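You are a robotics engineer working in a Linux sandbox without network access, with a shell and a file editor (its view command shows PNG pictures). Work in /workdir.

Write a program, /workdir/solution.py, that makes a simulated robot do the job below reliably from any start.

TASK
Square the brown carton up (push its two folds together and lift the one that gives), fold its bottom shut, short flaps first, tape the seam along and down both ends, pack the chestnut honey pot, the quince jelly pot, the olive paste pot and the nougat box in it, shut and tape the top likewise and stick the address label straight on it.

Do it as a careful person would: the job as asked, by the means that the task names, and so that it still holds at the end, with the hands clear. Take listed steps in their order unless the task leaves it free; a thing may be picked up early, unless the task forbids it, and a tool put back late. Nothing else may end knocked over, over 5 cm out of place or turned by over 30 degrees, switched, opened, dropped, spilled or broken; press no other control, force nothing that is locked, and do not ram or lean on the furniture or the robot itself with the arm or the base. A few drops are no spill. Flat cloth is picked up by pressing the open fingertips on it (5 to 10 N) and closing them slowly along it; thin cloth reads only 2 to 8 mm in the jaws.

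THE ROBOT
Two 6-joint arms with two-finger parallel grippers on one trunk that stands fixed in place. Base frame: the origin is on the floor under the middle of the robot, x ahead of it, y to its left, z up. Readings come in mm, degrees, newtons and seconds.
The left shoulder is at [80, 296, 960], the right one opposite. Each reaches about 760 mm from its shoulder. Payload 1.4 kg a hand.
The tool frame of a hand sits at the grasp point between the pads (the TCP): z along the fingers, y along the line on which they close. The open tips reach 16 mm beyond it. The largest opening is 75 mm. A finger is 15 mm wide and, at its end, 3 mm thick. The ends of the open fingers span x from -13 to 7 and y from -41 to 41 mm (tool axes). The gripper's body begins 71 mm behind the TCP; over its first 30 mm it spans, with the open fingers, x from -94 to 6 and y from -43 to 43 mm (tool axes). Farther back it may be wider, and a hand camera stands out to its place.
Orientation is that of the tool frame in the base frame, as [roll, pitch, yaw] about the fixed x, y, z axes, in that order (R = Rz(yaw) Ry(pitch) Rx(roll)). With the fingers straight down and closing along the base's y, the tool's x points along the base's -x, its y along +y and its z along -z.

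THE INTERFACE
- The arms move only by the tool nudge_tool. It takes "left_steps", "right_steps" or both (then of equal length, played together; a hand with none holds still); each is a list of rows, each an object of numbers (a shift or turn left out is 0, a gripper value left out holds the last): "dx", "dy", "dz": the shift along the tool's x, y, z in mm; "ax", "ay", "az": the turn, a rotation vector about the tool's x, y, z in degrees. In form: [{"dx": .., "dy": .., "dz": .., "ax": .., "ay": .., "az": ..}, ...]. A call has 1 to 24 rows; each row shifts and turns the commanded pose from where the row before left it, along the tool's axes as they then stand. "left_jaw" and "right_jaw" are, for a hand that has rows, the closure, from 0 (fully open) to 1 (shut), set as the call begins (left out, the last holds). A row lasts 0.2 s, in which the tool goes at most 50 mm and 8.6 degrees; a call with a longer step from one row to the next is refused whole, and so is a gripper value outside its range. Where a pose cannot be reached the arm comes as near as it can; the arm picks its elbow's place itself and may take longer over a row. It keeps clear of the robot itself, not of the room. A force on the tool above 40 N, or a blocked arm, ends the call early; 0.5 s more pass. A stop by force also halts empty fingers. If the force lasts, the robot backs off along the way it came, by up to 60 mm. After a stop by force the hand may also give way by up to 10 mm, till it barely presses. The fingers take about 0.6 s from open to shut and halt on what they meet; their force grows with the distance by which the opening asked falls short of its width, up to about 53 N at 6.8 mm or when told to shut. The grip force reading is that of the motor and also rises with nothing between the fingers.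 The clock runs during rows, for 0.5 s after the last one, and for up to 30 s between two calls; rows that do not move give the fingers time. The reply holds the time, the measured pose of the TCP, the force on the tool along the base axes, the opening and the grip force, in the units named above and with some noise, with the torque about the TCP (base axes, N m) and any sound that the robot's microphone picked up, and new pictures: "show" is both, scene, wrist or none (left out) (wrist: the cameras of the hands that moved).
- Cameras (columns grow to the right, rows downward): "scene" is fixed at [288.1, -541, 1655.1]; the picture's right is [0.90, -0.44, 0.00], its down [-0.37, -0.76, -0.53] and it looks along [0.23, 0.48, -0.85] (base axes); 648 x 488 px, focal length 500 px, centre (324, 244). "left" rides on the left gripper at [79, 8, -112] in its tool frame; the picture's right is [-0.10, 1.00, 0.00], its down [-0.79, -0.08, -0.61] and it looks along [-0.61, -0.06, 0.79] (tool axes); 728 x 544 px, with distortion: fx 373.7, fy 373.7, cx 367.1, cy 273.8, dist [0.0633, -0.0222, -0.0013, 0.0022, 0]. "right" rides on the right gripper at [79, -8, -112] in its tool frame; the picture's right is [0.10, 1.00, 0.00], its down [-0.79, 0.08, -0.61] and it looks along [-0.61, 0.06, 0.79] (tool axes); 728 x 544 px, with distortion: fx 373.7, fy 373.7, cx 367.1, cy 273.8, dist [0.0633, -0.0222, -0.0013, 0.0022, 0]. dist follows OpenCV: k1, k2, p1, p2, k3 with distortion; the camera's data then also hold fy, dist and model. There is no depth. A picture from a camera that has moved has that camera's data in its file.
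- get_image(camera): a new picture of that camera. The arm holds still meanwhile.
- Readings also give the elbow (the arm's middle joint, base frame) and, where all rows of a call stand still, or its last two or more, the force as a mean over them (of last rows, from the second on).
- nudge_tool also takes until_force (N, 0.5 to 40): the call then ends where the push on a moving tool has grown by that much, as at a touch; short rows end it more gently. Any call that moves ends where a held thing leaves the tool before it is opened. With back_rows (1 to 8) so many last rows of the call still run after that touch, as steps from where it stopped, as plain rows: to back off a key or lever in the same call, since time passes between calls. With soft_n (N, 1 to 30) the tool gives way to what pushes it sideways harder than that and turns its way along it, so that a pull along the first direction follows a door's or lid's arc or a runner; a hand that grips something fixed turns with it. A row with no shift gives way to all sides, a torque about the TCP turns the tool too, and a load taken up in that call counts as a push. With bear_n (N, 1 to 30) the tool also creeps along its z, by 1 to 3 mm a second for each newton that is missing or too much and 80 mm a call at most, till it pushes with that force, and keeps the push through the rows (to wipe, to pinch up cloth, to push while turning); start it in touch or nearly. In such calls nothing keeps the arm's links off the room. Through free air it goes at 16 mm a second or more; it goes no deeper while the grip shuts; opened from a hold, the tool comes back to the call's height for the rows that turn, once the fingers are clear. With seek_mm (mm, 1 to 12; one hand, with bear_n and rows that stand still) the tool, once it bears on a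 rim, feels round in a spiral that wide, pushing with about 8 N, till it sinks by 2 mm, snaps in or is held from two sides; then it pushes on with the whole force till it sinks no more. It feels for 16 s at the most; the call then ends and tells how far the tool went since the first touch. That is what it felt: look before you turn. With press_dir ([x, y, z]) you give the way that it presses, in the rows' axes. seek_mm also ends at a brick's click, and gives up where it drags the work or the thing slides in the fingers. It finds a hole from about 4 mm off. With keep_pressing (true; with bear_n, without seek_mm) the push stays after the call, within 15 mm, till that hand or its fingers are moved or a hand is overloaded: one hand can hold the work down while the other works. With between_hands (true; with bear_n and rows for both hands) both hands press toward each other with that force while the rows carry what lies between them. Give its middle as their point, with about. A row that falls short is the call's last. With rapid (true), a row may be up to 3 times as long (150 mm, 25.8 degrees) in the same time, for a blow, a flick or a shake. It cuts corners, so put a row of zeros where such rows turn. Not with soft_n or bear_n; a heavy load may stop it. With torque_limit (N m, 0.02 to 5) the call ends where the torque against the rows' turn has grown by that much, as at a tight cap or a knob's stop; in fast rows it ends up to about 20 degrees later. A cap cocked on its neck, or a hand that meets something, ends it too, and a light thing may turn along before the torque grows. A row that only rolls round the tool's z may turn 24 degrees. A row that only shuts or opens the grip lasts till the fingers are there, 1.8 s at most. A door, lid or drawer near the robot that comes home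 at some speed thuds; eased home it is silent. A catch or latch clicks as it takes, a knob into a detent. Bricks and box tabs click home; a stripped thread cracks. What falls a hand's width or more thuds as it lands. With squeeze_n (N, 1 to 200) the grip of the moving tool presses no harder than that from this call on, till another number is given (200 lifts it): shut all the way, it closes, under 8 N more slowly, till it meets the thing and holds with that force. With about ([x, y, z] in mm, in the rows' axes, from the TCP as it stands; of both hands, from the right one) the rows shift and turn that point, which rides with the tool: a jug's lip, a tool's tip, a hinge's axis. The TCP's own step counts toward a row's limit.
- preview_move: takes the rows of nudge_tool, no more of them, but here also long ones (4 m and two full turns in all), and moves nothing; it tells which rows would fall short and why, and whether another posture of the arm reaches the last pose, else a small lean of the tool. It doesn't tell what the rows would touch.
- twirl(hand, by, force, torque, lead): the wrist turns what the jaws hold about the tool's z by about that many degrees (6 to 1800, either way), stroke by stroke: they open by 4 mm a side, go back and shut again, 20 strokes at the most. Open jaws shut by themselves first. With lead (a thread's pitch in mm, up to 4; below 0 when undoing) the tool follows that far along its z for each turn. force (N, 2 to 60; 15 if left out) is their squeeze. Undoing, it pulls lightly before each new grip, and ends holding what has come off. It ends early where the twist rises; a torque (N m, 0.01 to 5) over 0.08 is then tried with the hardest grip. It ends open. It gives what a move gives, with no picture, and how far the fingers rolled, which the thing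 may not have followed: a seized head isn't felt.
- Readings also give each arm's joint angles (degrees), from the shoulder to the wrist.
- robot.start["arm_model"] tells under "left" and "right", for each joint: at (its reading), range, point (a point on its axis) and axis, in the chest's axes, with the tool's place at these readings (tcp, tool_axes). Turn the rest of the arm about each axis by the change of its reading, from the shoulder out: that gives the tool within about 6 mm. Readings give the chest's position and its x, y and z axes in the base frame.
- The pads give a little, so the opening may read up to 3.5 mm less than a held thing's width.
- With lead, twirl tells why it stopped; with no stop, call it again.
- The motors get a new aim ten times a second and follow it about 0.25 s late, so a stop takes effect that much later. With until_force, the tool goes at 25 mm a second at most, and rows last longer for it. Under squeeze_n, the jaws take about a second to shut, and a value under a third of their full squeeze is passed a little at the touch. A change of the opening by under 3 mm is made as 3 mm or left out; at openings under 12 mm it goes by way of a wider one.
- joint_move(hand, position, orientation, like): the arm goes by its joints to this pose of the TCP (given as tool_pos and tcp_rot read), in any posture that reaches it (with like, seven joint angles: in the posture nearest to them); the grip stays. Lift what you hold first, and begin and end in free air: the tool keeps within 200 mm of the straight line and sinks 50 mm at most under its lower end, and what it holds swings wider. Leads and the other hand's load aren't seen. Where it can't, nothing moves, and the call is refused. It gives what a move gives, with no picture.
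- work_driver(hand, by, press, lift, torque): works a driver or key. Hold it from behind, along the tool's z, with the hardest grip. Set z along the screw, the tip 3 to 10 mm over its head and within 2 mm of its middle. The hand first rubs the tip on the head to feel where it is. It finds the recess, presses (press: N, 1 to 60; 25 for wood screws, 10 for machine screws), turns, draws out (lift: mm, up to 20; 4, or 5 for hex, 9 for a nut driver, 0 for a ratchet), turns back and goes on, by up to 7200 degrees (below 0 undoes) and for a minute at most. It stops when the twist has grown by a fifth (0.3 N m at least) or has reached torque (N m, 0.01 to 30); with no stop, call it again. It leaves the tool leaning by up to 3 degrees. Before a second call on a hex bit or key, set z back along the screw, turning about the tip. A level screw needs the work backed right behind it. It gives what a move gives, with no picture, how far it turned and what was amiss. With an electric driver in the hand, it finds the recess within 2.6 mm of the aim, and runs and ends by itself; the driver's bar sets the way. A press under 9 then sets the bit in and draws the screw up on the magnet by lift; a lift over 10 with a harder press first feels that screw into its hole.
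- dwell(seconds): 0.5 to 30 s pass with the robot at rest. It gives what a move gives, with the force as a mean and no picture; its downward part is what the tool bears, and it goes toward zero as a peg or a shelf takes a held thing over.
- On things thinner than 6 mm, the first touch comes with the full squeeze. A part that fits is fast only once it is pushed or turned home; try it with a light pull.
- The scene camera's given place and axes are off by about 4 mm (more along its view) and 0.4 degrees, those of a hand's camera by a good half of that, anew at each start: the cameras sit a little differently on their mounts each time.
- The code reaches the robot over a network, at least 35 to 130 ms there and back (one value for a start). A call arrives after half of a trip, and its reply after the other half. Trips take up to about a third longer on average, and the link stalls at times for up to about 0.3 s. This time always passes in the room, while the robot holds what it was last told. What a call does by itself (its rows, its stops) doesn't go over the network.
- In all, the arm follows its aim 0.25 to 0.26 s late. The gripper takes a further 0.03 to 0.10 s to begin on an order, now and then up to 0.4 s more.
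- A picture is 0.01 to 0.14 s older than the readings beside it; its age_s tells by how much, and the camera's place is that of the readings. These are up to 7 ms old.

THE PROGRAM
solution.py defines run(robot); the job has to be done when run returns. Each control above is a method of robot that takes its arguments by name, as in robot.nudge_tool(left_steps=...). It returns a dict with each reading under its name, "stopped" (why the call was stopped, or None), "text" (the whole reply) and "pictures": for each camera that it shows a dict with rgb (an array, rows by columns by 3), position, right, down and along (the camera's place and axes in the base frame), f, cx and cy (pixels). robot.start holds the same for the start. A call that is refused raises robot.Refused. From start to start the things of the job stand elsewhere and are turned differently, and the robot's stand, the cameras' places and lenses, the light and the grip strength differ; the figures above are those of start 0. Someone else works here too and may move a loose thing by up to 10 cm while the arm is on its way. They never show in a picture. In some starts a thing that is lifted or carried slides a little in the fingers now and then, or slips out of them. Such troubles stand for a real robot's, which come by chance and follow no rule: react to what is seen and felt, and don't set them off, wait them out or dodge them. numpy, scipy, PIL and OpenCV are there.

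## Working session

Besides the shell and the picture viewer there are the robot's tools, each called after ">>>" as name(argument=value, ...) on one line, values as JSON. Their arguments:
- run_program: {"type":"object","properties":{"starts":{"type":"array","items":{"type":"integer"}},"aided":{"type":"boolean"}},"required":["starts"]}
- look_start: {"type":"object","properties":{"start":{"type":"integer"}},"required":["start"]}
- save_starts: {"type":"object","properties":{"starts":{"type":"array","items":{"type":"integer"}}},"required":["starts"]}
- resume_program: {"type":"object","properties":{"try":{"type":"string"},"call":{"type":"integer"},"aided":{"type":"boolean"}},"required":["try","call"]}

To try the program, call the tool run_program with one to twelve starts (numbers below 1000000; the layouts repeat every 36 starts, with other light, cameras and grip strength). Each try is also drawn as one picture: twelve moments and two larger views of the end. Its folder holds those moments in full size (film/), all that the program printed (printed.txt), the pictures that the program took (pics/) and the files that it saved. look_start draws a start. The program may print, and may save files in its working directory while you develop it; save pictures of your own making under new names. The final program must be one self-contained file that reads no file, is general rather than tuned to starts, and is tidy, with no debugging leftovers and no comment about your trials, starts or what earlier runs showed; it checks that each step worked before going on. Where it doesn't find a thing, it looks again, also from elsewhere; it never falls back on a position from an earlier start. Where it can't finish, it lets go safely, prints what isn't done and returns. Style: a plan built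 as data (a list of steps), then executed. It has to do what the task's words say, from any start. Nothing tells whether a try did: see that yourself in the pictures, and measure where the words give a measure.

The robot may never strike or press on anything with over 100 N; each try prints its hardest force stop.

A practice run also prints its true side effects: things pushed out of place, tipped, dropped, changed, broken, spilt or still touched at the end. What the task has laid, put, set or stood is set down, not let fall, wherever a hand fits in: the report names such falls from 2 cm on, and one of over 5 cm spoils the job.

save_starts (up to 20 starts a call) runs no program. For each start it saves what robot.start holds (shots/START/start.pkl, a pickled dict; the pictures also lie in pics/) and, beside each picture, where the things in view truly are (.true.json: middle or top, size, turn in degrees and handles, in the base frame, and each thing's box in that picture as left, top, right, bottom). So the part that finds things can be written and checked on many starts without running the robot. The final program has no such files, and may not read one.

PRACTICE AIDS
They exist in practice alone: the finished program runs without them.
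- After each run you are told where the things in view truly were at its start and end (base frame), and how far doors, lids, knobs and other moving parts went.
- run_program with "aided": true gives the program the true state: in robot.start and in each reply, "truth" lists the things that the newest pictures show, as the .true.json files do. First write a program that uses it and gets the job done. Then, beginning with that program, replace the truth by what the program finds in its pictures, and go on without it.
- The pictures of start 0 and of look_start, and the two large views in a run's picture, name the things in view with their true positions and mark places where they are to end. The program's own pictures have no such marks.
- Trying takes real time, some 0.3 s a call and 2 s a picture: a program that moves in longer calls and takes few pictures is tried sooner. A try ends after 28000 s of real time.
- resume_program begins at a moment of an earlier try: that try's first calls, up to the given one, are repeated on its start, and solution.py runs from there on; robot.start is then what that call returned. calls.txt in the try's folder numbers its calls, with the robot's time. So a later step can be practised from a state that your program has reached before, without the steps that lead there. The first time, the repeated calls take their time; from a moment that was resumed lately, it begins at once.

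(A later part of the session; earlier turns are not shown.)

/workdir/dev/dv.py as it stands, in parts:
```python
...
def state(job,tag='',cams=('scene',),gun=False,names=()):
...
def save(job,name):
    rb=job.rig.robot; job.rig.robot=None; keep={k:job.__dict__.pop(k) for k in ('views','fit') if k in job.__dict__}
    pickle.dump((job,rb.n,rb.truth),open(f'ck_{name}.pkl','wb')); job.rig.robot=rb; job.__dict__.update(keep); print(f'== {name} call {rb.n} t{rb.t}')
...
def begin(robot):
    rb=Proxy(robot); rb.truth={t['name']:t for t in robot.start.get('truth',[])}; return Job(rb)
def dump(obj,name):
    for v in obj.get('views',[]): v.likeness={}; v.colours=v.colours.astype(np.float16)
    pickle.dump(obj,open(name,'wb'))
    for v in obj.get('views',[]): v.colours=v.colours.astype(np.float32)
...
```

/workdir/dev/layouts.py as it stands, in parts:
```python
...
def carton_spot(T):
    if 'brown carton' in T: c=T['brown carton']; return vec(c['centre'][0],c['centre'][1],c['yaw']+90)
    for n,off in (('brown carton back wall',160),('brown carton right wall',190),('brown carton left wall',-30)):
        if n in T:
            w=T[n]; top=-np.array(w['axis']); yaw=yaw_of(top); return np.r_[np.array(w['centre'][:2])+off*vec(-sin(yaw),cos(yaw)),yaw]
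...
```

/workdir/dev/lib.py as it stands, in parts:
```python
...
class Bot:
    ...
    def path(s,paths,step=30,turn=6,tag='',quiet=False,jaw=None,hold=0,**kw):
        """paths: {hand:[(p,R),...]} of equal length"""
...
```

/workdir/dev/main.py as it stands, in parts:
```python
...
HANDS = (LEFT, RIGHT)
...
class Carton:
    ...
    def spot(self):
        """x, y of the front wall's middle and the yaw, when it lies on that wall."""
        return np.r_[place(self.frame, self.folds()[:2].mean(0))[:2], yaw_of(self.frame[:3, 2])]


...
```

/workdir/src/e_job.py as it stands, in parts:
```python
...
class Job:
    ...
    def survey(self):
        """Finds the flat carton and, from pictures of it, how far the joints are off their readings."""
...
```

```bash
cd /workdir; cat src/c_rig.py
```

```text
# ---------------------------------------------------------------- the robot

ARM_SPREAD = vec(.7, .7, .7, 2, 2, 2.5, 8, 5, 4, .3, .3, 2.5, 2, 3.5, .25, .25, .25)
SCENE_SPREAD = vec(3, 3, 4, .3, .3, .3)


class Arm:
    """What is known of one arm. Its errors: joint zeros, shift and tilt of its base, shift and turn of its camera."""

    def __init__(self, hand, start):
        self.hand, self.load = hand, np.zeros((0, 4))
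        self.note(start)
        self.aim = self.read
        self.given_mount = inverse(self.read) @ camera_frame(start['pictures'][hand])
        self.calibrate(np.zeros(len(ARM_SPREAD)))

    def unpack(self, errors):
        shoulder = shoulder_axis(self.hand)
        base = pose(shoulder + errors[6:9], turn([errors[9], errors[10] - 0.85, 0])) @ pose(-shoulder)
        return errors[:6], base, nudged(self.given_mount, errors[11:])

    def calibrate(self, errors):
        self.errors = errors
        self.offset, self.base, self.mount = self.unpack(errors)

    def note(self, reply):
        rotation = Rotation.from_euler('xyz', reply[self.hand + '_tcp_rot'], degrees=True).as_matrix()
        self.read = pose(reply[self.hand + '_tool_pos'], rotation)
        self.width, self.force = reply[self.hand + '_width'], np.array(reply[self.hand + '_wrist_force'])

    def angles(self, read):
        """True joint angles at a tool frame as the robot reads it."""
        q = solve(self.hand, read)[0] + self.offset
        return q + sag(q)

    def reading(self, q):
        return forward(self.hand, q - sag(q - sag(q)) - self.offset)

    def forward(self, q):
        return self.base @ forward(self.hand, q)

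    def camera(self, q_read, errors):
        offset, base, mount = self.unpack(errors)
        return base @ forward(self.hand, q_read + offset + sag(q_read + offset)) @ mount

    @property
    def q(self):
        return self.angles(self.read)

    @property
    def q_goal(self):
        return self.angles(self.aim)

    @property
    def tool(self):
        return self.forward(self.q)

    @property
    def goal(self):
        return self.forward(self.q_goal)

    @property
    def lag(self):
        return self.goal[:3, 3] - self.tool[:3, 3]

    def balls(self, q=None, width=None, fingers=True):
        riding = [body_balls(self.hand), self.load] + [finger_balls(self.width if width is None else width)] * fingers
        middles, radii = arm_balls(self.hand, self.q if q is None else q, np.vstack(riding))
        return place(self.base, middles), radii

    def reach(self, frames):
        """True joint angles for tool frames, and the room that the joints have left."""
        q, room = solve(self.hand, inverse(self.base) @ frames)
        return q, np.minimum(room, np.minimum(q - self.offset - LIMITS[:, 0], LIMITS[:, 1] - q + self.offset).min(-1))


def row_between(a, b):
    step = inverse(a) @ b
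    numbers = np.r_[step[:3, 3], turn_of(step[:3, :3])]
    return {key: round(float(n), 4) for key, n in zip(('dx', 'dy', 'dz', 'ax', 'ay', 'az'), numbers)}


class Rig:
    """Moves the arms, takes pictures and keeps the blocks that stand for the things around."""

    def __init__(self, robot):
        self.robot, self.random = robot, np.random.default_rng(0)
        self.arms = {hand: Arm(hand, robot.start) for hand in HANDS}
        self.casts = {name: colour_cast(picture['rgb']) for name, picture in robot.start['pictures'].items()}
        self.scene_error = np.zeros(6)
        self.things = {}

    def __getitem__(self, hand):
        return self.arms[hand]

    # ---- seeing

    def picture(self, camera):
        view = View(camera, self.robot.get_image(camera=camera)['pictures'][camera], self.casts[camera])
        if camera in HANDS:
            arm = self[camera]
            view.q = solve(camera, view.read @ inverse(arm.given_mount))[0]
            view.hidden |= view.outline(own_hand_parts(arm.width), arm.mount, grow=8)
        view.frame = self.camera_pose(view)
        for hand in HANDS:
            if hand != camera:
                view.hide_balls(*self[hand].balls())
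        view.hidden |= view.outline([box.corners() for box in TRUNK[:1]], grow=2) * (view.frame[0, 3] < 400)
        return view

    def camera_pose(self, view, errors=None):
        """A camera's true frame, given the errors of the left arm, the right arm and the scene camera."""
        errors = np.r_[self[LEFT].errors, self[RIGHT].errors, self.scene_error] if errors is None else errors
        if view.q is None:
            return nudged(view.read, errors[-6:])
        return self[view.camera].camera(view.q, errors[:-6].reshape(2, -1)[HANDS.index(view.camera)])

    # ---- keeping clear

    def clearance(self, hand, q, skip=(), width=None, fingers=True, other=None):
        """Least distance from an arm at q (..., 6) to the things, the table, the trunk and the other arm."""
        middles, radii = self[hand].balls(q, width, fingers)
        gap = np.full(middles.shape[:-1], np.inf) if 'table' in skip else middles[..., 2] - TABLE
        for name, boxes in [('trunk', TRUNK), *self.things.items()]:
            if name not in skip:
                for box in boxes:
                    gap = np.minimum(gap, box.distance(middles))
        if 'other' not in skip:
            theirs, their_radii = self[LEFT if hand == RIGHT else RIGHT].balls(other)
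            square = ((middles ** 2).sum(-1)[..., None] + (theirs ** 2).sum(-1)[..., None, :]
                      - 2 * middles @ np.swapaxes(theirs, -1, -2))
            gap = np.minimum(gap, (np.sqrt(np.maximum(square, 0)) - their_radii).min(-1) - 8)
        own = norm(middles[..., 10:, None, :] - middles[..., None, :3, :]) - radii[:3]
        base = norm(middles[..., 10:, :] - shoulder_axis(hand) + 20 * Z) - 70
        gap[..., 10:] = np.minimum(gap[..., 10:], np.minimum(own.min(-1), base))
        return (gap - radii).min(-1)

    def joint_line(self, hand, a, b, step, twist):
        """Joint angles along the line from a (left out) to b, so close that each is one row's way."""
        frames = forward(hand, np.linspace(a, b, 9))
        shift = norm(np.diff(frames[:, :3, 3], axis=0)).max()
        angle = norm(turn_of(np.swapaxes(frames[:-1, :3, :3], 1, 2) @ frames[1:, :3, :3])).max()
        return np.linspace(a, b, max(1, int(np.ceil(8 * max(shift / step, angle / twist)))) + 1)[1:]

    def route(self, hand, goal, margin=22.0, skip=(), tries=250):
        """Joint angles of waypoints on a clear way to the goal; None if no way is found."""
        arm = self[hand]
        ends = np.array([arm.q_goal, goal])
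        tight = np.minimum(self.clearance(hand, ends, skip) - 2, margin)

        def clear(a, b):
            line = self.joint_line(hand, a, b, 15, 5)
            away = np.abs(line[:, None] - ends).max(-1)
            need = np.minimum(margin, (tight + np.maximum(away - 2, 0) * 0.8).min(-1))
            return (self.clearance(hand, line, skip) >= need).all()

        def shortcut(points):
            kept = [0]
            while kept[-1] < len(points) - 1:
                kept.append(next(k for k in range(len(points) - 1, kept[-1], -1)
                                 if k == kept[-1] + 1 or clear(points[kept[-1]], points[k])))
            return [points[k] for k in kept[1:]]
        if clear(*ends):
            return [goal]
        trees = [[[end]] for end in ends]
        for attempt in range(tries):
            side = attempt % 2
            branch = trees[side][self.random.integers(len(trees[side])) if attempt > 7 else 0]
            tool = arm.forward(branch[-1])
            back = self.random.uniform(20, 130) * unit(Z * self.random.uniform(0, 2) - tool[:3, 2]
                                                       + self.random.normal(0, 0.6, 3) * (attempt > 1))
            point, room = arm.reach(shifted(tool, back))
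            if room < 2 or attempt % 6 > 3:
                point = branch[-1] + self.random.uniform(0, 0.5) * (HOME - branch[-1]) + self.random.normal(0, 9, 6)
                point = np.clip(point, LIMITS[:, 0] + 8, LIMITS[:, 1] - 8)
            if clear(branch[-1], point):
                trees[side].append(branch + [point])
                for far in sorted(trees[1 - side], key=lambda b: norm(b[-1] - point))[:3]:
                    if clear(point, far[-1]):
                        halves = (trees[0][-1], far) if side == 0 else (far, trees[1][-1])
                        return shortcut(halves[0] + halves[1][::-1])
        return None

    # ---- moving

    def play(self, rows, jaws=None, hold=0, **options):
        """Runs the arms through true joint angles, a row each. Returns why they stopped, or None."""
        count = max(len(line) for line in rows.values()) + hold
        aims = {}
        for hand, line in rows.items():
            frames = [self[hand].aim] + [self[hand].reading(q) for q in line]
            aims[hand] = frames + frames[-1:] * (count + 1 - len(frames))
        for first in range(0, count, 24):
            arguments = dict(options)
            for hand, frames in aims.items():
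                part = frames[first:first + 25]
                arguments[hand + '_steps'] = [row_between(a, b) for a, b in zip(part, part[1:])]
                if jaws and hand in jaws:
                    arguments[hand + '_jaw'] = float(np.clip(1 - jaws[hand] / 75, 0, 1))
            reply = self.robot.nudge_tool(**arguments)
            for arm in self.arms.values():
                arm.note(reply)
            self.reply = reply
            for hand, frames in aims.items():
                self[hand].aim = self[hand].read if reply['stopped'] else frames[min(first + 24, count)]
            if reply['stopped']:
                return reply['stopped']
        return None

    def move(self, ways, step=20.0, twist=6.0, **options):
        """Moves hands in straight lines through tool frames, side by side; each hand has as many."""
        ways = {hand: [self[hand].goal] + list(np.reshape(way, (-1, 4, 4))) for hand, way in ways.items()}
        frames = {hand: [] for hand in ways}
        for k in range(1, len(next(iter(ways.values())))):
            count = max(len(between(way[k - 1], way[k], step, twist)) for way in ways.values())
            for hand, way in ways.items():
                change = change_between(way[k - 1], way[k])
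                frames[hand] += [nudged(way[k - 1], change * n / count) for n in range(1, count + 1)]
        rows = {}
        for hand in ways:
            rows[hand], room = self[hand].reach(np.array(frames[hand]))
            if room.min() < 0:
                raise Trouble(f'the {hand} hand does not reach {frames[hand][room.argmin()][:3, 3].round()}')
        return self.play(rows, **options)

    def shift(self, hand, by, **options):
        return self.move({hand: shifted(self[hand].goal, by)}, **options)

    def grip(self, hand, width, hold=3, **options):
        return self.play({hand: []}, jaws={hand: width}, hold=hold, **options)

    def travel(self, hand, target, step=36.0, twist=8.0, margin=22.0, skip=(), **options):
        """Takes a hand to a tool frame or to joint angles, around what is in the way."""
        arm = self[hand]
        goal, room = (target, 0) if np.ndim(target) == 1 else arm.reach(target)
        if room < 0:
            raise Trouble(f'the {hand} hand does not reach {target[:3, 3].round()}')
        for _ in range(3):
            points = self.route(hand, goal, margin, skip) or self.route(hand, goal, margin / 3, skip, 500)
            if points is None:
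                raise Trouble(f'no clear way for the {hand} hand')
            points = [arm.q_goal] + points
            line = np.vstack([self.joint_line(hand, a, b, step, twist) for a, b in zip(points, points[1:])])
            if not self.play({hand: line}, **options):
                return
        raise Trouble(f'the {hand} hand is held up on its way')

    def settle(self, targets, within=1.5):
        """Takes out what is left between where the hands are and where they should be."""
        for _ in range(2):
            errors = {hand: change_between(self[hand].tool, target) for hand, target in targets.items()}
            if all(norm(e[:3]) < within and norm(e[3:]) < within / 2 for e in errors.values()):
                break
            limit = vec(8, 8, 8, 2.5, 2.5, 2.5)
            self.move({hand: nudged(self[hand].goal, np.clip(0.8 * e, -limit, limit)) for hand, e in errors.items()})

    def touch(self, ways, farthest, step=2.5):
        """Moves hands on along directions, in steps, until they no longer follow. Tells which ones touched."""
        went, touched = {hand: [self[hand].tool[:3, 3] @ way] for hand, way in ways.items()}, []
        for _ in range(int(farthest / step) + 1):
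            going = [hand for hand in ways if hand not in touched]
            if going and self.move({hand: shifted(self[hand].goal, ways[hand] * step) for hand in going}):
                return list(ways)
            for hand in going:
                went[hand].append(self[hand].tool[:3, 3] @ ways[hand])
                if len(went[hand]) > 2 and went[hand][-1] - went[hand][-3] < 0.7 * step and self[hand].lag @ ways[hand] > 5:
                    touched.append(hand)
        return touched

    def look(self, hand, target, direction=-Z, distance=350.0, roll=None, pixel=(367, 150), margin=30.0, firm=1.0):
        """A picture of the target from a clear place, as near as can be to the given line of sight."""
        arm, count = self[hand], 2500
        sight = unit(unit(direction) + self.random.normal(0, 1, (count, 3)) * self.random.uniform(0, 0.5, (count, 1)))
        far = distance * self.random.uniform(0.8, 1.3, count)
        own_sight = arm.mount[:3, :3] @ vec((pixel[0] - 367) / 374, (pixel[1] - 274) / 374, 1)
        rotation = axes(sight, self.random.normal(0, 1, (count, 3))) @ axes(own_sight, X).T
        q, room = arm.reach(pose(target - sight * far[:, None] - rotation @ arm.mount[:3, 3], rotation))
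        cost = firm * np.degrees(np.arccos(np.clip(sight @ unit(direction), -1, 1))) + 40 * np.abs(np.log(far / distance))
        cost += 0.04 * np.abs(q - arm.q).sum(1) if roll is None else 0.3 * np.abs(q[:, 5] - roll)
        order = [k for k in np.argsort(cost) if room[k] > 6 and 25 < q[k, 4] < 155][:150]
        free = [k for k, gap in zip(order, self.clearance(hand, q[order])) if gap > margin] if order else []
        for k in free[:4]:
            if self.route(hand, q[k], tries=60) is not None:
                self.travel(hand, q[k], hold=2)
                return self.picture(hand)
        return None

    def tour(self, hand, target, count):
        """Pictures of the target from postures that differ as much as can be."""
        arm, views = self[hand], []
        q = self.random.uniform([-60, -30, 20, -70, 35, -110], [100, 90, 165, 80, 145, 110], (120000, 6))
        camera = arm.forward(q) @ arm.mount
        seen = np.einsum('nij,ni->nj', camera[:, :3, :3], target - camera[:, :3, 3])
        across, down = (seen[:, :2] / np.maximum(seen[:, 2:], 1)).T
        steep = camera[:, 2, 3] - target[2] > 0.6 * norm(seen)
        q = q[steep & (seen[:, 2] > 220) & (norm(seen) < 520) & (np.abs(across) < 0.3) & (np.abs(down + 0.27) < 0.15)]
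        q = q[self.clearance(hand, q) > 28]
        picked = list(q[:1])
        while 0 < len(picked) < min(count, len(q)):
            picked.append(q[norm((q[:, None] - picked) * vec(1, 1.3, 1.3, 1, .8, .5)).min(1).argmax()])
        while picked:
            goal = picked.pop(int(norm(picked - arm.q).argmin()))
            if self.route(hand, goal, tries=60) is not None:
                self.travel(hand, goal, hold=2)
                views.append(self.picture(hand))
        return views

    def park(self, hand, **options):
        self.travel(hand, HOME, **options)


HOME = vec(-25, -15, 110, 72, 90, 0)
```

```bash
cd /workdir; cat src/b_vision.py src/d_carton.py src/e_job.py
```

```text
# ---------------------------------------------------------------- pictures

TABLE_TINT = vec(-0.23, -0.25)


def ramp(values, zero, one):
    return np.clip((values - zero) / (one - zero), 0, 1)


def log_colours(rgb):
    """Per pixel: log(red / green), log(blue / green), log(green)."""
    level = np.log(cv2.GaussianBlur(rgb.astype(np.float32), (0, 0), 0.8) + 4)
    return np.dstack([level[..., 0] - level[..., 1], level[..., 2] - level[..., 1], level[..., 1]])


def colour_cast(rgb):
    """A camera's colour cast and brightness, taken from the green table."""
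    colours = log_colours(rgb)
    green = (colours[..., 0] < -0.05) & (colours[..., 1] < -0.1) & (colours[..., 2] > 3.8)
    if green.mean() < 0.01:
        return vec(0, 0, 4.8)
    return np.median(colours[green], 0) - np.r_[TABLE_TINT, 0]


COLOURS = {
    'table': lambda r, b, v: ramp(r, -0.04, -0.14) * ramp(b, 0, -0.1) * ramp(v, -1.3, -0.9),
    'card': lambda r, b, v: (np.minimum(ramp(r, -0.2, 0.17), ramp(b, -0.1, -0.32)) * ramp(r, 0.5, 0.36)
                             * ramp(b, -0.85, -0.62) * ramp(v, -2.0, -1.3)),
    'red': lambda r, b, v: ramp(r, 0.1, 0.8) * ramp(b, -0.9, -0.55),
    'tape': lambda r, b, v: ramp(b, -0.45, -0.95) * ramp(r, 0.0, 0.25),
    'yellow': lambda r, b, v: np.minimum(ramp(r, -0.2, 0.1), ramp(b, -0.3, -0.55)),
    'white': lambda r, b, v: ramp(np.hypot(r, b), 0.3, 0.1) * ramp(v, -0.1, 0.4),
    'blue': lambda r, b, v: ramp(b - r, 0.15, 0.6),
    'dark': lambda r, b, v: ramp(v, -0.35, -0.8) * ramp(b, -0.25, -0.05) * ramp(b - r, 0.6, 0.4),
}


def camera_frame(picture):
    axes_given = np.array([picture['right'], picture['down'], picture['along']], float).T
    return pose(picture['position'], Rotation.from_matrix(axes_given).as_matrix())


def own_hand_parts(width):
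    """Convex parts of the gripper in the tool frame."""
    fingers = [[(x, s * (width / 2 + y), z) for x, y, z in
                [(-13, 0, 14), (7, 0, 14), (-13, 4, 14), (7, 4, 14), (5, 0, -68), (5, 28, -68), (5, 28, -55),
                 (-92, 0, -68), (-92, 28, -68), (-92, 0, -55), (-92, 28, -55)]] for s in (-1, 1)]
    return [np.array(finger, float) for finger in fingers] + [block((-94, 8), (-46, 46), (-112, -61)).corners()]


class View:
    """A picture free of distortion, with the camera's frame and the pixels that tell nothing."""

    def __init__(self, camera, picture, cast):
        self.camera, self.read = camera, camera_frame(picture)
        self.frame, self.q = self.read, None
        self.focal, self.centre = vec(picture['f'], picture.get('fy', picture['f'])), vec(picture['cx'], picture['cy'])
        self.rgb = np.ascontiguousarray(picture['rgb'])
        self.hidden = np.zeros(self.rgb.shape[:2], np.uint8)
        if 'dist' in picture:
            lens = np.array([[self.focal[0], 0, self.centre[0]], [0, self.focal[1], self.centre[1]], [0, 0, 1]])
            self.rgb = cv2.undistort(self.rgb, lens, np.array(picture['dist'], float))
            inside = cv2.undistort(255 - self.hidden, lens, np.array(picture['dist'], float))
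            self.hidden = cv2.dilate((inside < 250).astype(np.uint8), np.ones((5, 5)))
        self.colours = log_colours(self.rgb) - cast.astype(np.float32)
        self.likeness = {}

    def like(self, colour):
        if colour not in self.likeness:
            self.likeness[colour] = COLOURS[colour](*np.moveaxis(self.colours, 2, 0)).astype(np.float32)
        return self.likeness[colour]

    def local(self, points, frame=None):
        frame = self.frame if frame is None else frame
        return (np.asarray(points, float) - frame[:3, 3]) @ frame[:3, :3]

    def project(self, points, frame=None):
        local = self.local(points, frame)
        return local[..., :2] / np.maximum(local[..., 2:], 8) * self.focal + self.centre

    def ray(self, pixels):
        flat = (np.asarray(pixels, float) - self.centre) / self.focal
        return unit(np.concatenate([flat, np.ones(flat.shape[:-1] + (1,))], -1) @ self.frame[:3, :3].T)

    def on_level(self, pixels, z):
        ray = self.ray(pixels)
        return self.frame[:3, 3] + ray * (z - self.frame[2, 3]) / ray[..., 2:]

    def outline(self, parts, frame=None, grow=0):
        mask = np.zeros_like(self.hidden)
        for part in parts:
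            if self.local(part, frame)[:, 2].max() > 8:
                hull = cv2.convexHull(np.clip(self.project(part, frame) * 8, -2e5, 2e5).astype(np.int32))
                cv2.fillConvexPoly(mask, hull, 1, shift=3)
        return cv2.dilate(mask, np.ones((2 * grow + 1,) * 2)) if grow else mask

    def hide_balls(self, middles, radii):
        for pixel, depth, radius in zip(self.project(middles), self.local(middles)[:, 2], radii):
            if depth > radius + 20 and np.abs(pixel).max() < 3000:
                cv2.circle(self.hidden, tuple(int(p) for p in pixel), int((radius + 5) * self.focal[0] / depth), 1, -1)

    def at(self, image, pixels, outside=0.0, order=1):
        return map_coordinates(image, [pixels[..., 1], pixels[..., 0]], order=order, cval=outside)

    def sees(self, points):
        return (self.at(self.hidden, self.project(points), 1, 0) == 0) & (self.local(points)[..., 2] > 20)

    def sample(self, colour, points):
        """How much of the colour shows at these points; 0 where they can't be seen."""
        return self.at(self.like(colour), self.project(points)) * self.sees(points)


def rim_samples(view, frame, parts, hidden, gap):
    """Points along the outline of convex parts: (corner, corner, share), their pixels and outward normals."""
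    corners, pairs, first = view.project(np.vstack(parts), frame), [], 0
    ahead = view.local(np.vstack(parts), frame)[:, 2] > 15
    for part in parts:
        hull = first + cv2.convexHull(corners[first:first + len(part)].astype(np.float32), returnPoints=False).ravel()
        if ahead[hull].all() and len(hull) > 2:
            pairs += list(zip(hull, np.roll(hull, -1)))
        first += len(part)
    pairs = np.array(pairs, int).reshape(-1, 2)
    counts = np.clip(norm(corners[pairs[:, 1]] - corners[pairs[:, 0]]) / gap + 0.7, 0, 40).astype(int)
    a, b = np.repeat(pairs, counts, 0).T
    share = np.concatenate([(np.arange(n) + 0.5) / n for n in counts if n] or [[]])[:, None]
    points = np.vstack(parts)
    pixels = view.project(points[a] * (1 - share) + points[b] * share, frame)
    along = unit(corners[b] - corners[a])
    normals = np.c_[along[:, 1], -along[:, 0]]
    covered = view.outline(parts, frame)
    free = view.at(hidden, pixels, 1, 0) == 0
    for out in (1.6, 5):
        free &= view.at(covered, pixels + out * normals, 1, 0) == 0
    return a[free], b[free], share[free], pixels[free], normals[free]


def find_steps(view, image, hidden, pixels, normals, reach, width=3):
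    """Where the image drops most along each normal: distance in pixels, and size of the drop."""
    steps = np.arange(-reach - width, reach + width + 1)
    lines = pixels[:, None] + steps[None, :, None] * normals[:, None]
    values, blind = view.at(image, lines), view.at(hidden, lines, 1, 0)
    count = 2 * reach + 1
    drop = sum(values[:, width - k:][:, :count] - values[:, width + k:][:, :count] for k in range(1, width + 1)) / width
    drop[(blind[:, :count] + blind[:, 2 * width:]) > 0] = 0
    best = np.clip((drop * (1 - 0.3 * (steps[width:-width] / reach) ** 2)).argmax(1), 1, count - 2)
    before, peak, after = (drop[np.arange(len(best)), best + k] for k in (-1, 0, 1))
    return best - reach + np.clip(0.5 * (before - after) / np.minimum(before - 2 * peak + after, -1e-6), -1, 1), peak


class Fit:
    """Fits the outlines of a model to pictures.

    shape(values) gives {colour: convex parts}. Each camera may also lie a little off its frame. With
    sway, the cameras' frames depend on further unknowns: sway(view, extra) gives the frame.
    """

    def __init__(self, shape, guess, spread, views, reach=24, screens=(), sway=None, extra_spread=(), gap=12):
        self.shape, self.views, self.gap = shape, views, gap
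        self.sway = sway or (lambda view, extra: view.frame)
        self.own, self.shared = len(guess), len(guess) + len(extra_spread)
        slack = [vec(.8, .8, .8, .12, .12, .12) if sway else vec(2.5, 2.5, 2.5, .5, .5, .5) for _ in views]
        self.prior = np.r_[guess, np.zeros(len(extra_spread) + 6 * len(views))]
        self.spread = np.concatenate([spread, extra_spread] + slack)
        self.all = self.prior.copy()
        self.hidden = [view.hidden | view.outline(screens, grow=2) for view in views]
        for radius in [r for r in (48, 36, 24, 24, 16, 16, 10, 10, 6, 4, 4) if r <= reach]:
            self.improve(radius)
        self.values, self.extra = self.all[:self.own], self.all[self.own:self.shared]

    def frame(self, index, values=None):
        values = self.all if values is None else values
        return nudged(self.sway(self.views[index], values[self.own:self.shared]), values[self.shared + 6 * index:][:6])

    def improve(self, radius):
        tiny, unit_steps = 1e-3, np.eye(len(self.all))
        shapes = [self.shape(self.all[:self.own] + tiny * step[:self.own]) for step in unit_steps[:self.own]]
        shape, slopes, misses, looked = self.shape(self.all[:self.own]), [], [], 0
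        for index, view in enumerate(self.views):
            frame = self.frame(index)
            others = [*range(self.own, self.shared), *range(self.shared + 6 * index, self.shared + 6 * index + 6)]
            frames = [self.frame(index, self.all + tiny * unit_steps[k]) for k in others]
            for colour, parts in shape.items():
                a, b, share, pixels, normals = rim_samples(view, frame, parts, self.hidden[index], self.gap)
                miss, drop = find_steps(view, view.like(colour), self.hidden[index], pixels, normals, radius)
                good, looked = drop > 0.3, looked + len(a)

                def across(model, camera):
                    points = np.vstack(model[colour])
                    moved = view.project(points[a] * (1 - share) + points[b] * share, camera) - pixels
                    return (moved * normals).sum(1)[good] / tiny
                slope = np.zeros((good.sum(), len(self.all)))
                slope[:, :self.own] = np.transpose([across(model, frame) for model in shapes])
                slope[:, others] = np.transpose([across(shape, camera) for camera in frames])
                slopes.append(slope)
                misses.append(miss[good])
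        slope, miss, scale = np.vstack(slopes), np.concatenate(misses), max(radius / 4, 0.9)
        change, stiffness = np.zeros(len(self.all)), self.spread ** -2.0
        for soften in (3, 1.5, 1, 1):
            weight = 1 / (1 + ((miss - slope @ change) / (scale * soften)) ** 2) / (2 * scale) ** 2
            system = slope.T @ (slope * weight[:, None]) + np.diag(stiffness)
            change = np.linalg.solve(system, slope.T @ (weight * miss) + stiffness * (self.prior - self.all))
        self.all = self.all + change
        self.matched = int((np.abs(miss - slope @ change) < 2).sum())
        self.quality = self.matched / max(looked, 1)
        self.system, self.doubt = system, np.sqrt(np.diag(np.linalg.inv(system)))[:self.own]


# ---------------------------------------------------------------- the carton

LENGTH, WIDTH, CARD, FLAP = 220.0, 160.0, 3.5, 81.0
HINGE = (50.5, 47.0, 50.5, 47.0)
FRONT, LEFT_END, BACK, RIGHT_END = range(4)
BOTTOM, TOP = 0, 1
FLAT = 2.0


class Carton:
    """Own axes: x to its left end, y from front wall to back wall, z to its top, from the tube's middle.

    opened is the angle between front wall and left end; flaps[BOTTOM or TOP][wall] is 90 when shut.
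    """

    def __init__(self, frame, opened=FLAT, flaps=None):
        self.frame, self.opened = frame, opened
        self.flaps = np.zeros((2, 4)) if flaps is None else np.array(flaps, float)

    @staticmethod
    def lying(x, y, yaw, opened=FLAT, flaps=None):
        """On its front wall, whose middle is at x, y; yaw is the way that its top points."""
        front = flat_pose(x, y, yaw, TABLE + CARD) @ pose(rotation=axes(X, Y))
        return Carton(front @ pose(vec(-cos(opened), sin(opened), 0) * WIDTH / 2), opened, flaps)

    def folds(self):
        side = vec(-cos(self.opened), sin(self.opened), 0) * WIDTH
        front = np.array([-X, X]) * LENGTH / 2
        return np.vstack([front, front[::-1] + side]) - side / 2

    def boxes(self):
        """Four walls, four bottom flaps, four top flaps."""
        folds, walls, flaps = self.folds(), [], ([], [])
        for k in range(4):
            a, b = folds[k], folds[(k + 1) % 4]
            along = unit(b - a)
            out = np.cross(along, Z)
            middle = (a + b) / 2 + out * CARD / 2
            walls.append(Box(self.frame @ pose(middle, axes(Z, along)), (norm(b - a), CARD, 2 * HINGE[k])))
            for end, up in ((BOTTOM, -Z), (TOP, Z)):
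                reach = up * cos(self.flaps[end, k]) - out * sin(self.flaps[end, k])
                frame = pose(middle + up * HINGE[k] + reach * FLAP / 2, axes(reach, along))
                flaps[end].append(Box(self.frame @ frame, (norm(b - a) - 6, CARD, FLAP)))
        return walls + flaps[BOTTOM] + flaps[TOP]

    def parts(self):
        return [box.corners() for box in self.boxes()]

    def spot(self):
        """x, y of the front wall's middle and the yaw, when it lies on that wall."""
        return np.r_[place(self.frame, self.folds()[:2].mean(0))[:2], yaw_of(self.frame[:3, 2])]


def table_map(views, colour, z, cell=6.0):
    """A plan of the table: above 0 where the colour shows at height z, below 0 where bare table does."""
    xs, ys = np.arange(100, 900, cell), np.arange(-800, 550, cell)
    grid = np.stack([*np.meshgrid(xs, ys, indexing='ij'), np.full((len(xs), len(ys)), z)], -1)
    score = sum(view.sample(colour, grid) - view.sample('table', grid) for view in views)
    return grid, (score / np.maximum(sum(view.sees(grid).astype(int) for view in views), 1)).astype(np.float32)


def best_rectangle(grid, score, size, rim, yaws):
    """x, y, yaw and score of the rectangle that is fullest inside and emptiest around."""
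    cell = grid[1, 0, 0] - grid[0, 0, 0]
    steps = np.arange(-(count := int((norm(size) / 2 + rim) / cell) + 1), count + 1) * cell
    offsets, best = np.stack(np.meshgrid(steps, steps, indexing='ij'), -1), (0, 0, 0, -np.inf)
    for yaw in yaws:
        out = (np.abs(offsets @ spin(2, yaw)[:2, :2]) - np.asarray(size) / 2).max(-1)
        inside, around = out < 0, (out > 0) & (out < rim)
        fits = cv2.filter2D(score, -1, (inside / inside.sum() - 0.6 * around / around.sum()).astype(np.float32),
                            borderType=cv2.BORDER_CONSTANT)
        where = np.unravel_index(fits.argmax(), fits.shape)
        if fits[where] > best[3]:
            best = (*grid[where][:2], yaw, fits[where])
    return best


def flat_shape(values):
    return {'card': Carton.lying(*values).parts()}


def spot_flat_carton(views):
    """A first guess at where the flat carton lies; None if it does not show."""
    x, y, yaw, score = best_rectangle(*table_map(views, 'card', TABLE + 9), (262, 380), 30, range(-90, 90, 3))
    return vec(x - 80 * sin(yaw), y + 80 * cos(yaw), yaw) if score > 0.5 else None


def right_way_round(spot, views):
    """The flat carton's outline is the same both ways round; the slots between its flaps are not."""
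    frame, darkness = flat_pose(*spot, TABLE + 11), []
    for slot in (-50, -110):
        points = place(frame, [[[s * x, slot + y, 0] for s in (-1, 1) for x in range(62, 124, 6)]
                               for y in range(-16, 17, 2)])
        depth = 0.0
        for view in views:
            seen = view.sees(points).all(0)
            if seen.sum() > 3:
                level = view.at(view.colours[..., 2], view.project(points))[:, seen].mean(1)
                depth += (np.median(level) - level.min()) * seen.sum()
        darkness.append(depth)
    if darkness[0] >= darkness[1]:
        return spot
    return np.r_[place(frame, [0, -160, 0])[:2], wrap(spot[2] + 180)]


# ---------------------------------------------------------------- the job

class Job:
    def __init__(self, robot):
        self.rig = Rig(robot)
        self.carton = None

    def keep(self, carton):
        self.carton = carton
        self.rig.things['carton'] = carton.boxes()

    def survey(self):
        """Finds the flat carton and, from pictures of it, how far the joints are off their readings."""
        rig = self.rig
        rig.things['unknown'] = [block((170, 1000), (-800, 600), (TABLE, TABLE + 85)),
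                                 block((640, 1000), (-600, 200), (TABLE, 1050))]
        for hand in HANDS:
            self.synchronise(hand)
        views = [rig.picture(hand) for hand in HANDS]
        for hand in HANDS:
            rig.park(hand)
        views.append(rig.picture('scene'))
        spot = spot_flat_carton(views)
        for y in (-150, -350, 50):
            if spot is None:
                views += filter(None, [rig.look(RIGHT if y < 0 else LEFT, vec(430, y, TABLE), X * 0.3 - Z, 420)])
                spot = spot_flat_carton(views)
        if spot is None:
            raise Trouble('the flat carton is not to be seen')
        middle = Carton.lying(*spot).frame[:3, 3]
        for hand in HANDS:
            views += rig.tour(hand, middle, 8)
            rig.park(hand)
        spread = np.r_[ARM_SPREAD, ARM_SPREAD, SCENE_SPREAD]
        for _ in range(2):
            fit = Fit(flat_shape, spot, (30, 30, 6), views, 48, sway=rig.camera_pose, extra_spread=spread)
            for view in views:
                view.frame = rig.camera_pose(view, fit.extra)
            spot = right_way_round(fit.values, views)
            if norm(spot - fit.values) < 1:
                break
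        if fit.quality < 0.5:
            raise Trouble('what was taken for the flat carton does not have its shape')
        for hand, errors in zip(HANDS, fit.extra[:-6].reshape(2, -1)):
            rig[hand].calibrate(errors)
        rig.scene_error = fit.extra[-6:]
        self.keep(Carton.lying(*spot))
        self.views, self.fit = views, fit

    def synchronise(self, hand):
        """Makes the commanded pose known by asking for the pose where the hand is."""
        arm = self.rig[hand]
        angles = Rotation.from_matrix(arm.aim[:3, :3]).as_euler('xyz', degrees=True)
        try:
            arm.note(self.rig.robot.joint_move(hand=hand, position=arm.aim[:3, 3].tolist(), orientation=angles.tolist(),
                                               like=np.insert(solve(hand, arm.aim)[0], 2, 0).tolist()))
        except self.rig.robot.Refused:
            pass
```

```bash
cd /workdir; cat dev/dv.py dev/layouts.py dev/build.py dev/montage.py dev/crop.py; ls runs | tail -20
```

```text
"""development harness: checkpoints, logging"""
import sys, pickle, os, time, traceback, gzip
sys.path.insert(0,'/workdir/dev')
from main import *
import main
np.set_printoptions(precision=1,suppress=True,linewidth=220)
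class Proxy:
    def __init__(s,r,n=0): s._r=r; s.n=n; s.start=r.start; s.Refused=r.Refused; s.truth={}; s.t=0; s.fresh={}
    def __getattr__(s,k):
        f=getattr(s._r,k)
        def g(**kw):
            r=f(**kw); s.n+=1; s.t=r.get('t',s.t)
            if r.get('truth'): s.fresh={t['name']:t for t in r['truth']}; s.truth.update(s.fresh)
            if r.get('stopped'): print(f'  STOP#{s.n}',r['stopped'][:110])
            for l in r.get('text','').split('\n'):
                if not l.startswith(('left_','right_','t:','chest','left joints','right joints','stopped','taken','force stops','stops so')) and l.strip() and 'stops so far' not in l: print(f'  #{s.n}',l[:150])
            return r
        return g
def state(job,tag='',cams=('scene',),gun=False,names=()):
    rb=job.rig.robot; T={}; vs=[]
    for c in cams: vs.append(job.rig.picture(c)); T.update(rb.fresh)
    o=f'{tag} #{rb.n} |'
    for n,t in sorted(T.items(),key=lambda k:(k[0].split()[-2:],k[0])):
        if n=='brown carton': o+=f" C{[int(v) for v in t['centre']]} y{t['yaw']:.0f} t{t['tilt']}"
        elif 'flap' in n or 'wall' in n:
            if n.endswith(('right wall','back wall')) and 'brown carton left wall' in T: continue
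            o+=' '+''.join(w[0] for w in n.split()[2:]).replace('bf','B').replace('tf','T')+f"{t['now']:.0f}"
        elif ('gun' in n and gun) or ('tape' in n and 'gun' not in n) or any(k in n for k in names): o+=f" {n[:10]}{t.get('centre')} y{t.get('yaw')} t{t.get('tilt')}"
    print(o); return vs
def rep(job,h,tag=''):
    a=job.rig[h]; e=change_between(a.tool,a.goal)
    print(f'{tag} {h[0]} p{a.tool[:3,3]} lag{e[:3]} {e[3:]} F{a.force} w{a.width} q{a.q.round().astype(int)}')
def save(job,name):
    rb=job.rig.robot; job.rig.robot=None; keep={k:job.__dict__.pop(k) for k in ('views','fit') if k in job.__dict__}
    pickle.dump((job,rb.n,rb.truth),open(f'ck_{name}.pkl','wb')); job.rig.robot=rb; job.__dict__.update(keep); print(f'== {name} call {rb.n} t{rb.t}')
def restore(robot,run,name):
    job,n,truth=pickle.load(open(f'/workdir/runs/{run}/ck_{name}.pkl','rb')); job.rig.robot=Proxy(robot,n); job.rig.robot.truth=truth; return job
def begin(robot):
    rb=Proxy(robot); rb.truth={t['name']:t for t in robot.start.get('truth',[])}; return Job(rb)
def dump(obj,name):
    for v in obj.get('views',[]): v.likeness={}; v.colours=v.colours.astype(np.float16)
    pickle.dump(obj,open(name,'wb'))
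    for v in obj.get('views',[]): v.colours=v.colours.astype(np.float32)
def undump(name):
    obj=pickle.load(open(name,'rb'))
    for v in obj.get('views',[]): v.colours=v.colours.astype(np.float32)
    return obj
def draw(view,parts=(),frame=None,col=(255,0,255),im=None,wire=False):
    if im is None:
        im=view.rgb[:,:,::-1].copy(); cv2.drawContours(im,cv2.findContours(view.hidden,1,1)[0],-1,(255,255,0),1)
    if wire:
        for p in parts: cv2.polylines(im,[cv2.convexHull(np.clip(view.project(p,frame)*8,-2e5,2e5).astype(np.int32))],True,col,1,shift=3)
    elif len(parts): cv2.drawContours(im,cv2.findContours(view.outline(parts,frame),1,1)[0],-1,col,1)
    return im
def truth_things(job):
    T=job.rig.robot.truth; job.rig.things.pop('unknown',None)
    for n,t in T.items():
        if 'centre' in t and 'size' in t and 'carton' not in n and 'label' not in n.replace('label feeder','') and 'gun' not in n:
            job.rig.things[n]=[Box(flat_pose(*t['centre'][:2],t['yaw'],t['centre'][2]),t['size'])]
    print(list(job.rig.things))
def tip_pose(point,rotation): return pose(point-rotation@TIP,rotation)
def pad_pose(point,rotation,width,side): return pose(point-rotation@vec(-1,side*width/2,15),rotation)
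def check(job,h,T,skip=('table','carton','other'),w=None):
    q,room=job.rig[h].reach(T); c=job.rig.clearance(h,q,skip=skip,width=w); print(h,q.round(),round(float(room)),round(float(c))); return room>0 and c>-3
from dv import *
import json,glob
def layout(s):
    T={}
    for f in glob.glob(f'/workdir/shots/{s}/pics/*.true.json'):
        for t in json.load(open(f))['things']: T[t['name']]=t
    return T
def carton_spot(T):
    if 'brown carton' in T: c=T['brown carton']; return vec(c['centre'][0],c['centre'][1],c['yaw']+90)
    for n,off in (('brown carton back wall',160),('brown carton right wall',190),('brown carton left wall',-30)):
        if n in T:
            w=T[n]; top=-np.array(w['axis']); yaw=yaw_of(top); return np.r_[np.array(w['centre'][:2])+off*vec(-sin(yaw),cos(yaw)),yaw]
if __name__=='__main__':
    ims=[];S=0.26
    for s in range(36):
        T=layout(s); im=np.full((int(720*S),int(1250*S),3),255,np.uint8)
        px=lambda p:np.stack([(480-np.asarray(p)[...,1])*S,(840-np.asarray(p)[...,0])*S],-1).astype(np.int32)
        def poly(c,col): cv2.fillConvexPoly(im,cv2.convexHull(px(c)),col)
        for x in (200,400,600): cv2.line(im,tuple(px([x,480]).tolist()),tuple(px([x,-800]).tolist()),(220,220,220))
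        for y in (300,0,-300): cv2.line(im,tuple(px([0,y]).tolist()),tuple(px([900,y]).tolist()),(220,220,220))
        poly(TRUNK[0].corners(),(90,90,90))
        sp=carton_spot(T)
        if sp is not None:
            for p in Carton.lying(*sp).parts(): poly(p,(90,160,210))
        for n,t in T.items():
            if 'size' in t and 'centre' in t and 'carton' not in n:
                col=(0,0,220) if 'gun' in n else (0,160,0) if 'pot' in n else (220,60,0) if 'noug' in n else (40,40,40) if 'feeder' in n else (200,200,200) if 'address' in n else (200,0,200)
                if 'pot' in n: cv2.circle(im,tuple(px(t['centre']).tolist()),int(26*S+.5),col,-1)
                else: poly(Box(flat_pose(*t['centre'][:2],t['yaw']),t['size']).corners(),col)
        cv2.putText(im,str(s),(3,15),0,.55,(0,0,0)); cv2.rectangle(im,(0,0),im.shape[1::-1],(0,0,0)); ims.append(im)
    cv2.imwrite('/workdir/v/a.png',np.vstack([np.hstack(ims[i:i+6]) for i in range(0,36,6)]))
import glob
def build(out='/workdir/dev/main.py'):
    open(out,'w').write(''.join(open(f).read() for f in sorted(glob.glob('/workdir/src/[a-z]_*.py'))))
if __name__=='__main__': build()
import sys, cv2, numpy as np
def montage(files, cols, w=None, labels=None):
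    ims=[cv2.imread(f) if isinstance(f,str) else f for f in files]
    if w is None: w=ims[0].shape[1]
    h=int(w*ims[0].shape[0]/ims[0].shape[1])
    ims=[cv2.resize(i,(w,h),interpolation=cv2.INTER_AREA if i.shape[1]>w else cv2.INTER_CUBIC) for i in ims]
    for k,i in enumerate(ims):
        t=labels[k] if labels else (files[k].split('/')[-1] if isinstance(files[k],str) else str(k))
        cv2.putText(i,t,(4,16),0,0.5,(0,0,0),3);cv2.putText(i,t,(4,16),0,0.5,(0,255,255),1)
    while len(ims)%cols: ims.append(np.zeros_like(ims[0]))
    return np.vstack([np.hstack(ims[r:r+cols]) for r in range(0,len(ims),cols)])
if __name__=='__main__':
    out,cols,w=sys.argv[1],int(sys.argv[2]),int(sys.argv[3])
    cv2.imwrite(out,montage(sys.argv[4:],cols,w))
import sys,cv2,numpy as np
sys.path.insert(0,'/workdir/dev')
from montage import montage
def crop(f,x0,y0,w,h,s,grid=20):
    im=cv2.imread(f); im=cv2.copyMakeBorder(im,0,600,0,600,0)[y0:y0+h,x0:x0+w]
    im=cv2.resize(im,None,fx=s,fy=s,interpolation=cv2.INTER_CUBIC)
    im=(255*(im/255.)**0.75).astype(np.uint8)
    for x in range((x0//grid+1)*grid,x0+w,grid):
        X=int((x-x0+.5)*s); cv2.line(im,(X,0),(X,6),(0,255,255)); cv2.putText(im,str(x),(X-12,17),0,0.35,(0,255,255))
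    for y in range((y0//grid+1)*grid,y0+h,grid):
        Y=int((y-y0+.5)*s); cv2.line(im,(0,Y),(6,Y),(0,255,255)); cv2.putText(im,str(y),(8,Y+4),0,0.35,(0,255,255))
    return im
if __name__=='__main__':
    out,cols,w,h,s=sys.argv[1],*map(int,sys.argv[2:5]),float(sys.argv[5]); ims=[]
    for a in sys.argv[6:]:
        f,x,y=a.split(','); ims.append(crop(f,int(x),int(y),w,h,s,20 if s>=2 else 50))
    cv2.imwrite(out,montage(ims,cols,labels=['']*len(ims)))
004_start0
005_start0
006_start2
006_start27
007_start18
008_start18
009_start2
010_start5
011_start5
012_start5
013_start5
014_start5
015_start5
016_start3
017_start5
018_start5
019_start5
020_start21
020_start3
020_start5
```

```bash
cd /workdir; python dev/build.py; cat > solution.py <<'E'
import sys; sys.path.insert(0,'/workdir/dev')
from dv import *
from layouts import carton_spot
def run(robot):
    job=begin(robot); rig=job.rig
    job.survey()
    print('fit',job.fit.quality,job.carton.spot(),carton_spot(rig.robot.truth))
    for h in HANDS: print(rig[h].errors)
    dump(dict(views=job.views,truth=rig.robot.truth),'views.pkl')
    state(job,'end')
    save(job,'survey')
E
```

```text
(no output)
```

>>> run_program(starts=[5], aided=true)

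```text
start 5: the program ran to its end; ended at 74 s after 43 calls; force stops 0; side effects: none; picture: runs/021_start5/film.png
truly, at the start (base frame, mm): brown carton middle [368.0, -72.0, 722.0], turned -85.0 degrees; chestnut honey pot middle [424.0, 147.0, 753.0], turned -100.0 degrees; brown carton inside top [324.0, -76.0, 803.0], turned -85.0 degrees; quince jelly pot middle [435.0, 317.0, 753.0], turned -91.0 degrees; olive paste pot middle [496.0, 233.0, 753.0], turned 62.0 degrees; nougat box middle [328.0, 273.0, 755.0], turned -130.0 degrees; address label middle [591.0, 113.0, 795.0], turned -116.0 degrees; brown carton left bottom flap middle [279.0, -49.0, 728.0], turned to 0.0 degrees (shut 90.0, open 0.0); brown carton front bottom flap middle [277.0, -79.0, 722.0], turned to 0.0 degrees (shut 90.0, open 0.0); brown carton left wall middle [366.0, -42.0, 728.0], turned to 2.0 degrees (shut 90.0, open 0.0); brown carton left top flap middle [453.0, -35.0, 728.0], turned to 0.0 degrees (shut 90.0, open 0.0); brown carton back bottom flap middle [290.0, -239.0, 731.0], turned to 0.0 degrees (shut 90.0, open 0.0); brown carton front top flap middle [459.0, -65.0, 722.0], turned to 0.0 degrees (shut 90.0, open 0.0); brown carton back wall middle [381.0, -232.0, 731.0], turned to 178.0 degrees (shut 90.0, open 0.0); brown carton right bottom flap middle [296.0, -269.0, 725.0], turned to -0.0 degrees (shut 90.0, open 0.0); brown carton right wall middle [383.0, -262.0, 725.0], turned to 2.0 degrees (shut 90.0, open 0.0)
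truly, at the end (base frame, mm): brown carton middle [368.0, -72.0, 722.0], turned -85.0 degrees; chestnut honey pot middle [424.0, 147.0, 753.0], turned -100.0 degrees; brown carton inside top [324.0, -76.0, 803.0], turned -85.0 degrees; quince jelly pot middle [435.0, 317.0, 753.0], turned -91.0 degrees; olive paste pot middle [496.0, 233.0, 753.0], turned 62.0 degrees; nougat box middle [328.0, 273.0, 755.0], turned -130.0 degrees; address label middle [591.0, 113.0, 795.0], turned -116.0 degrees; brown carton back bottom flap middle [290.0, -239.0, 731.0], turned to 0.0 degrees (shut 90.0, open 0.0); brown carton right wall middle [383.0, -262.0, 725.0], turned to 2.0 degrees (shut 90.0, open 0.0); brown carton back wall middle [381.0, -232.0, 731.0], turned to 178.0 degrees (shut 90.0, open 0.0); red tape gun middle [481.0, -507.0, 749.0], turned 15.0 degrees; brown carton right top flap middle [470.0, -255.0, 725.0], turned to -0.0 degrees (shut 90.0, open 0.0); brown carton back top flap middle [472.0, -224.0, 731.0], turned to 0.0 degrees (shut 90.0, open 0.0); brown carton front bottom flap middle [277.0, -79.0, 722.0], turned to 0.0 degrees (shut 90.0, open 0.0); brown carton left bottom flap middle [279.0, -49.0, 728.0], turned to 0.0 degrees (shut 90.0, open 0.0)
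truly, parts that move: brown carton left bottom flap turns from 90 (shut) to 0 (open) degrees: 0 at the start, 0 to 0 on the way, 0 at the end; brown carton front bottom flap turns from 90 (shut) to 0 (open) degrees: 0 at the start, 0 to 0 on the way, 0 at the end; brown carton left wall turns from 90 (shut) to 0 (open) degrees: 2 at the start, 2 to 2 on the way, 2 at the end; brown carton left top flap turns from 90 (shut) to 0 (open) degrees: 0 at the start, 0 to 0 on the way, 0 at the end; brown carton back bottom flap turns from 90 (shut) to 0 (open) degrees: 0 at the start, 0 to 0 on the way, 0 at the end; brown carton front top flap turns from 90 (shut) to 0 (open) degrees: 0 at the start, 0 to 0 on the way, 0 at the end; brown carton back wall turns from 90 (shut) to 0 (open) degrees: 178 at the start, 178 to 178 on the way, 178 at the end; brown carton right bottom flap turns from 90 (shut) to 0 (open) degrees: -0 at the start, -0 to -0 on the way, -0 at the end
fit 0.9602494154325799 [363.3 -73.4   4.4] [368. -72.   5.]
[ 0.9 -0.4 -0.1 -1.1  2.5  0.2 -6.1 -4.1 -0.8 -0.2  0.2  1.6  1.8  0.4 -0.1 -0.  -0.1]
[-0.1 -0.2  0.5  3.5  0.1  3.  11.5 -1.8 -3.3 -0.1  0.1 -3.8  0.1  1.4 -0.2  0.1  0. ]
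end #43 | bw178 bB0 fB0 lB0 C[368, -72, 722] y-85 t0 rw2 bT0 rT-0
== survey call 43 t72.0
```

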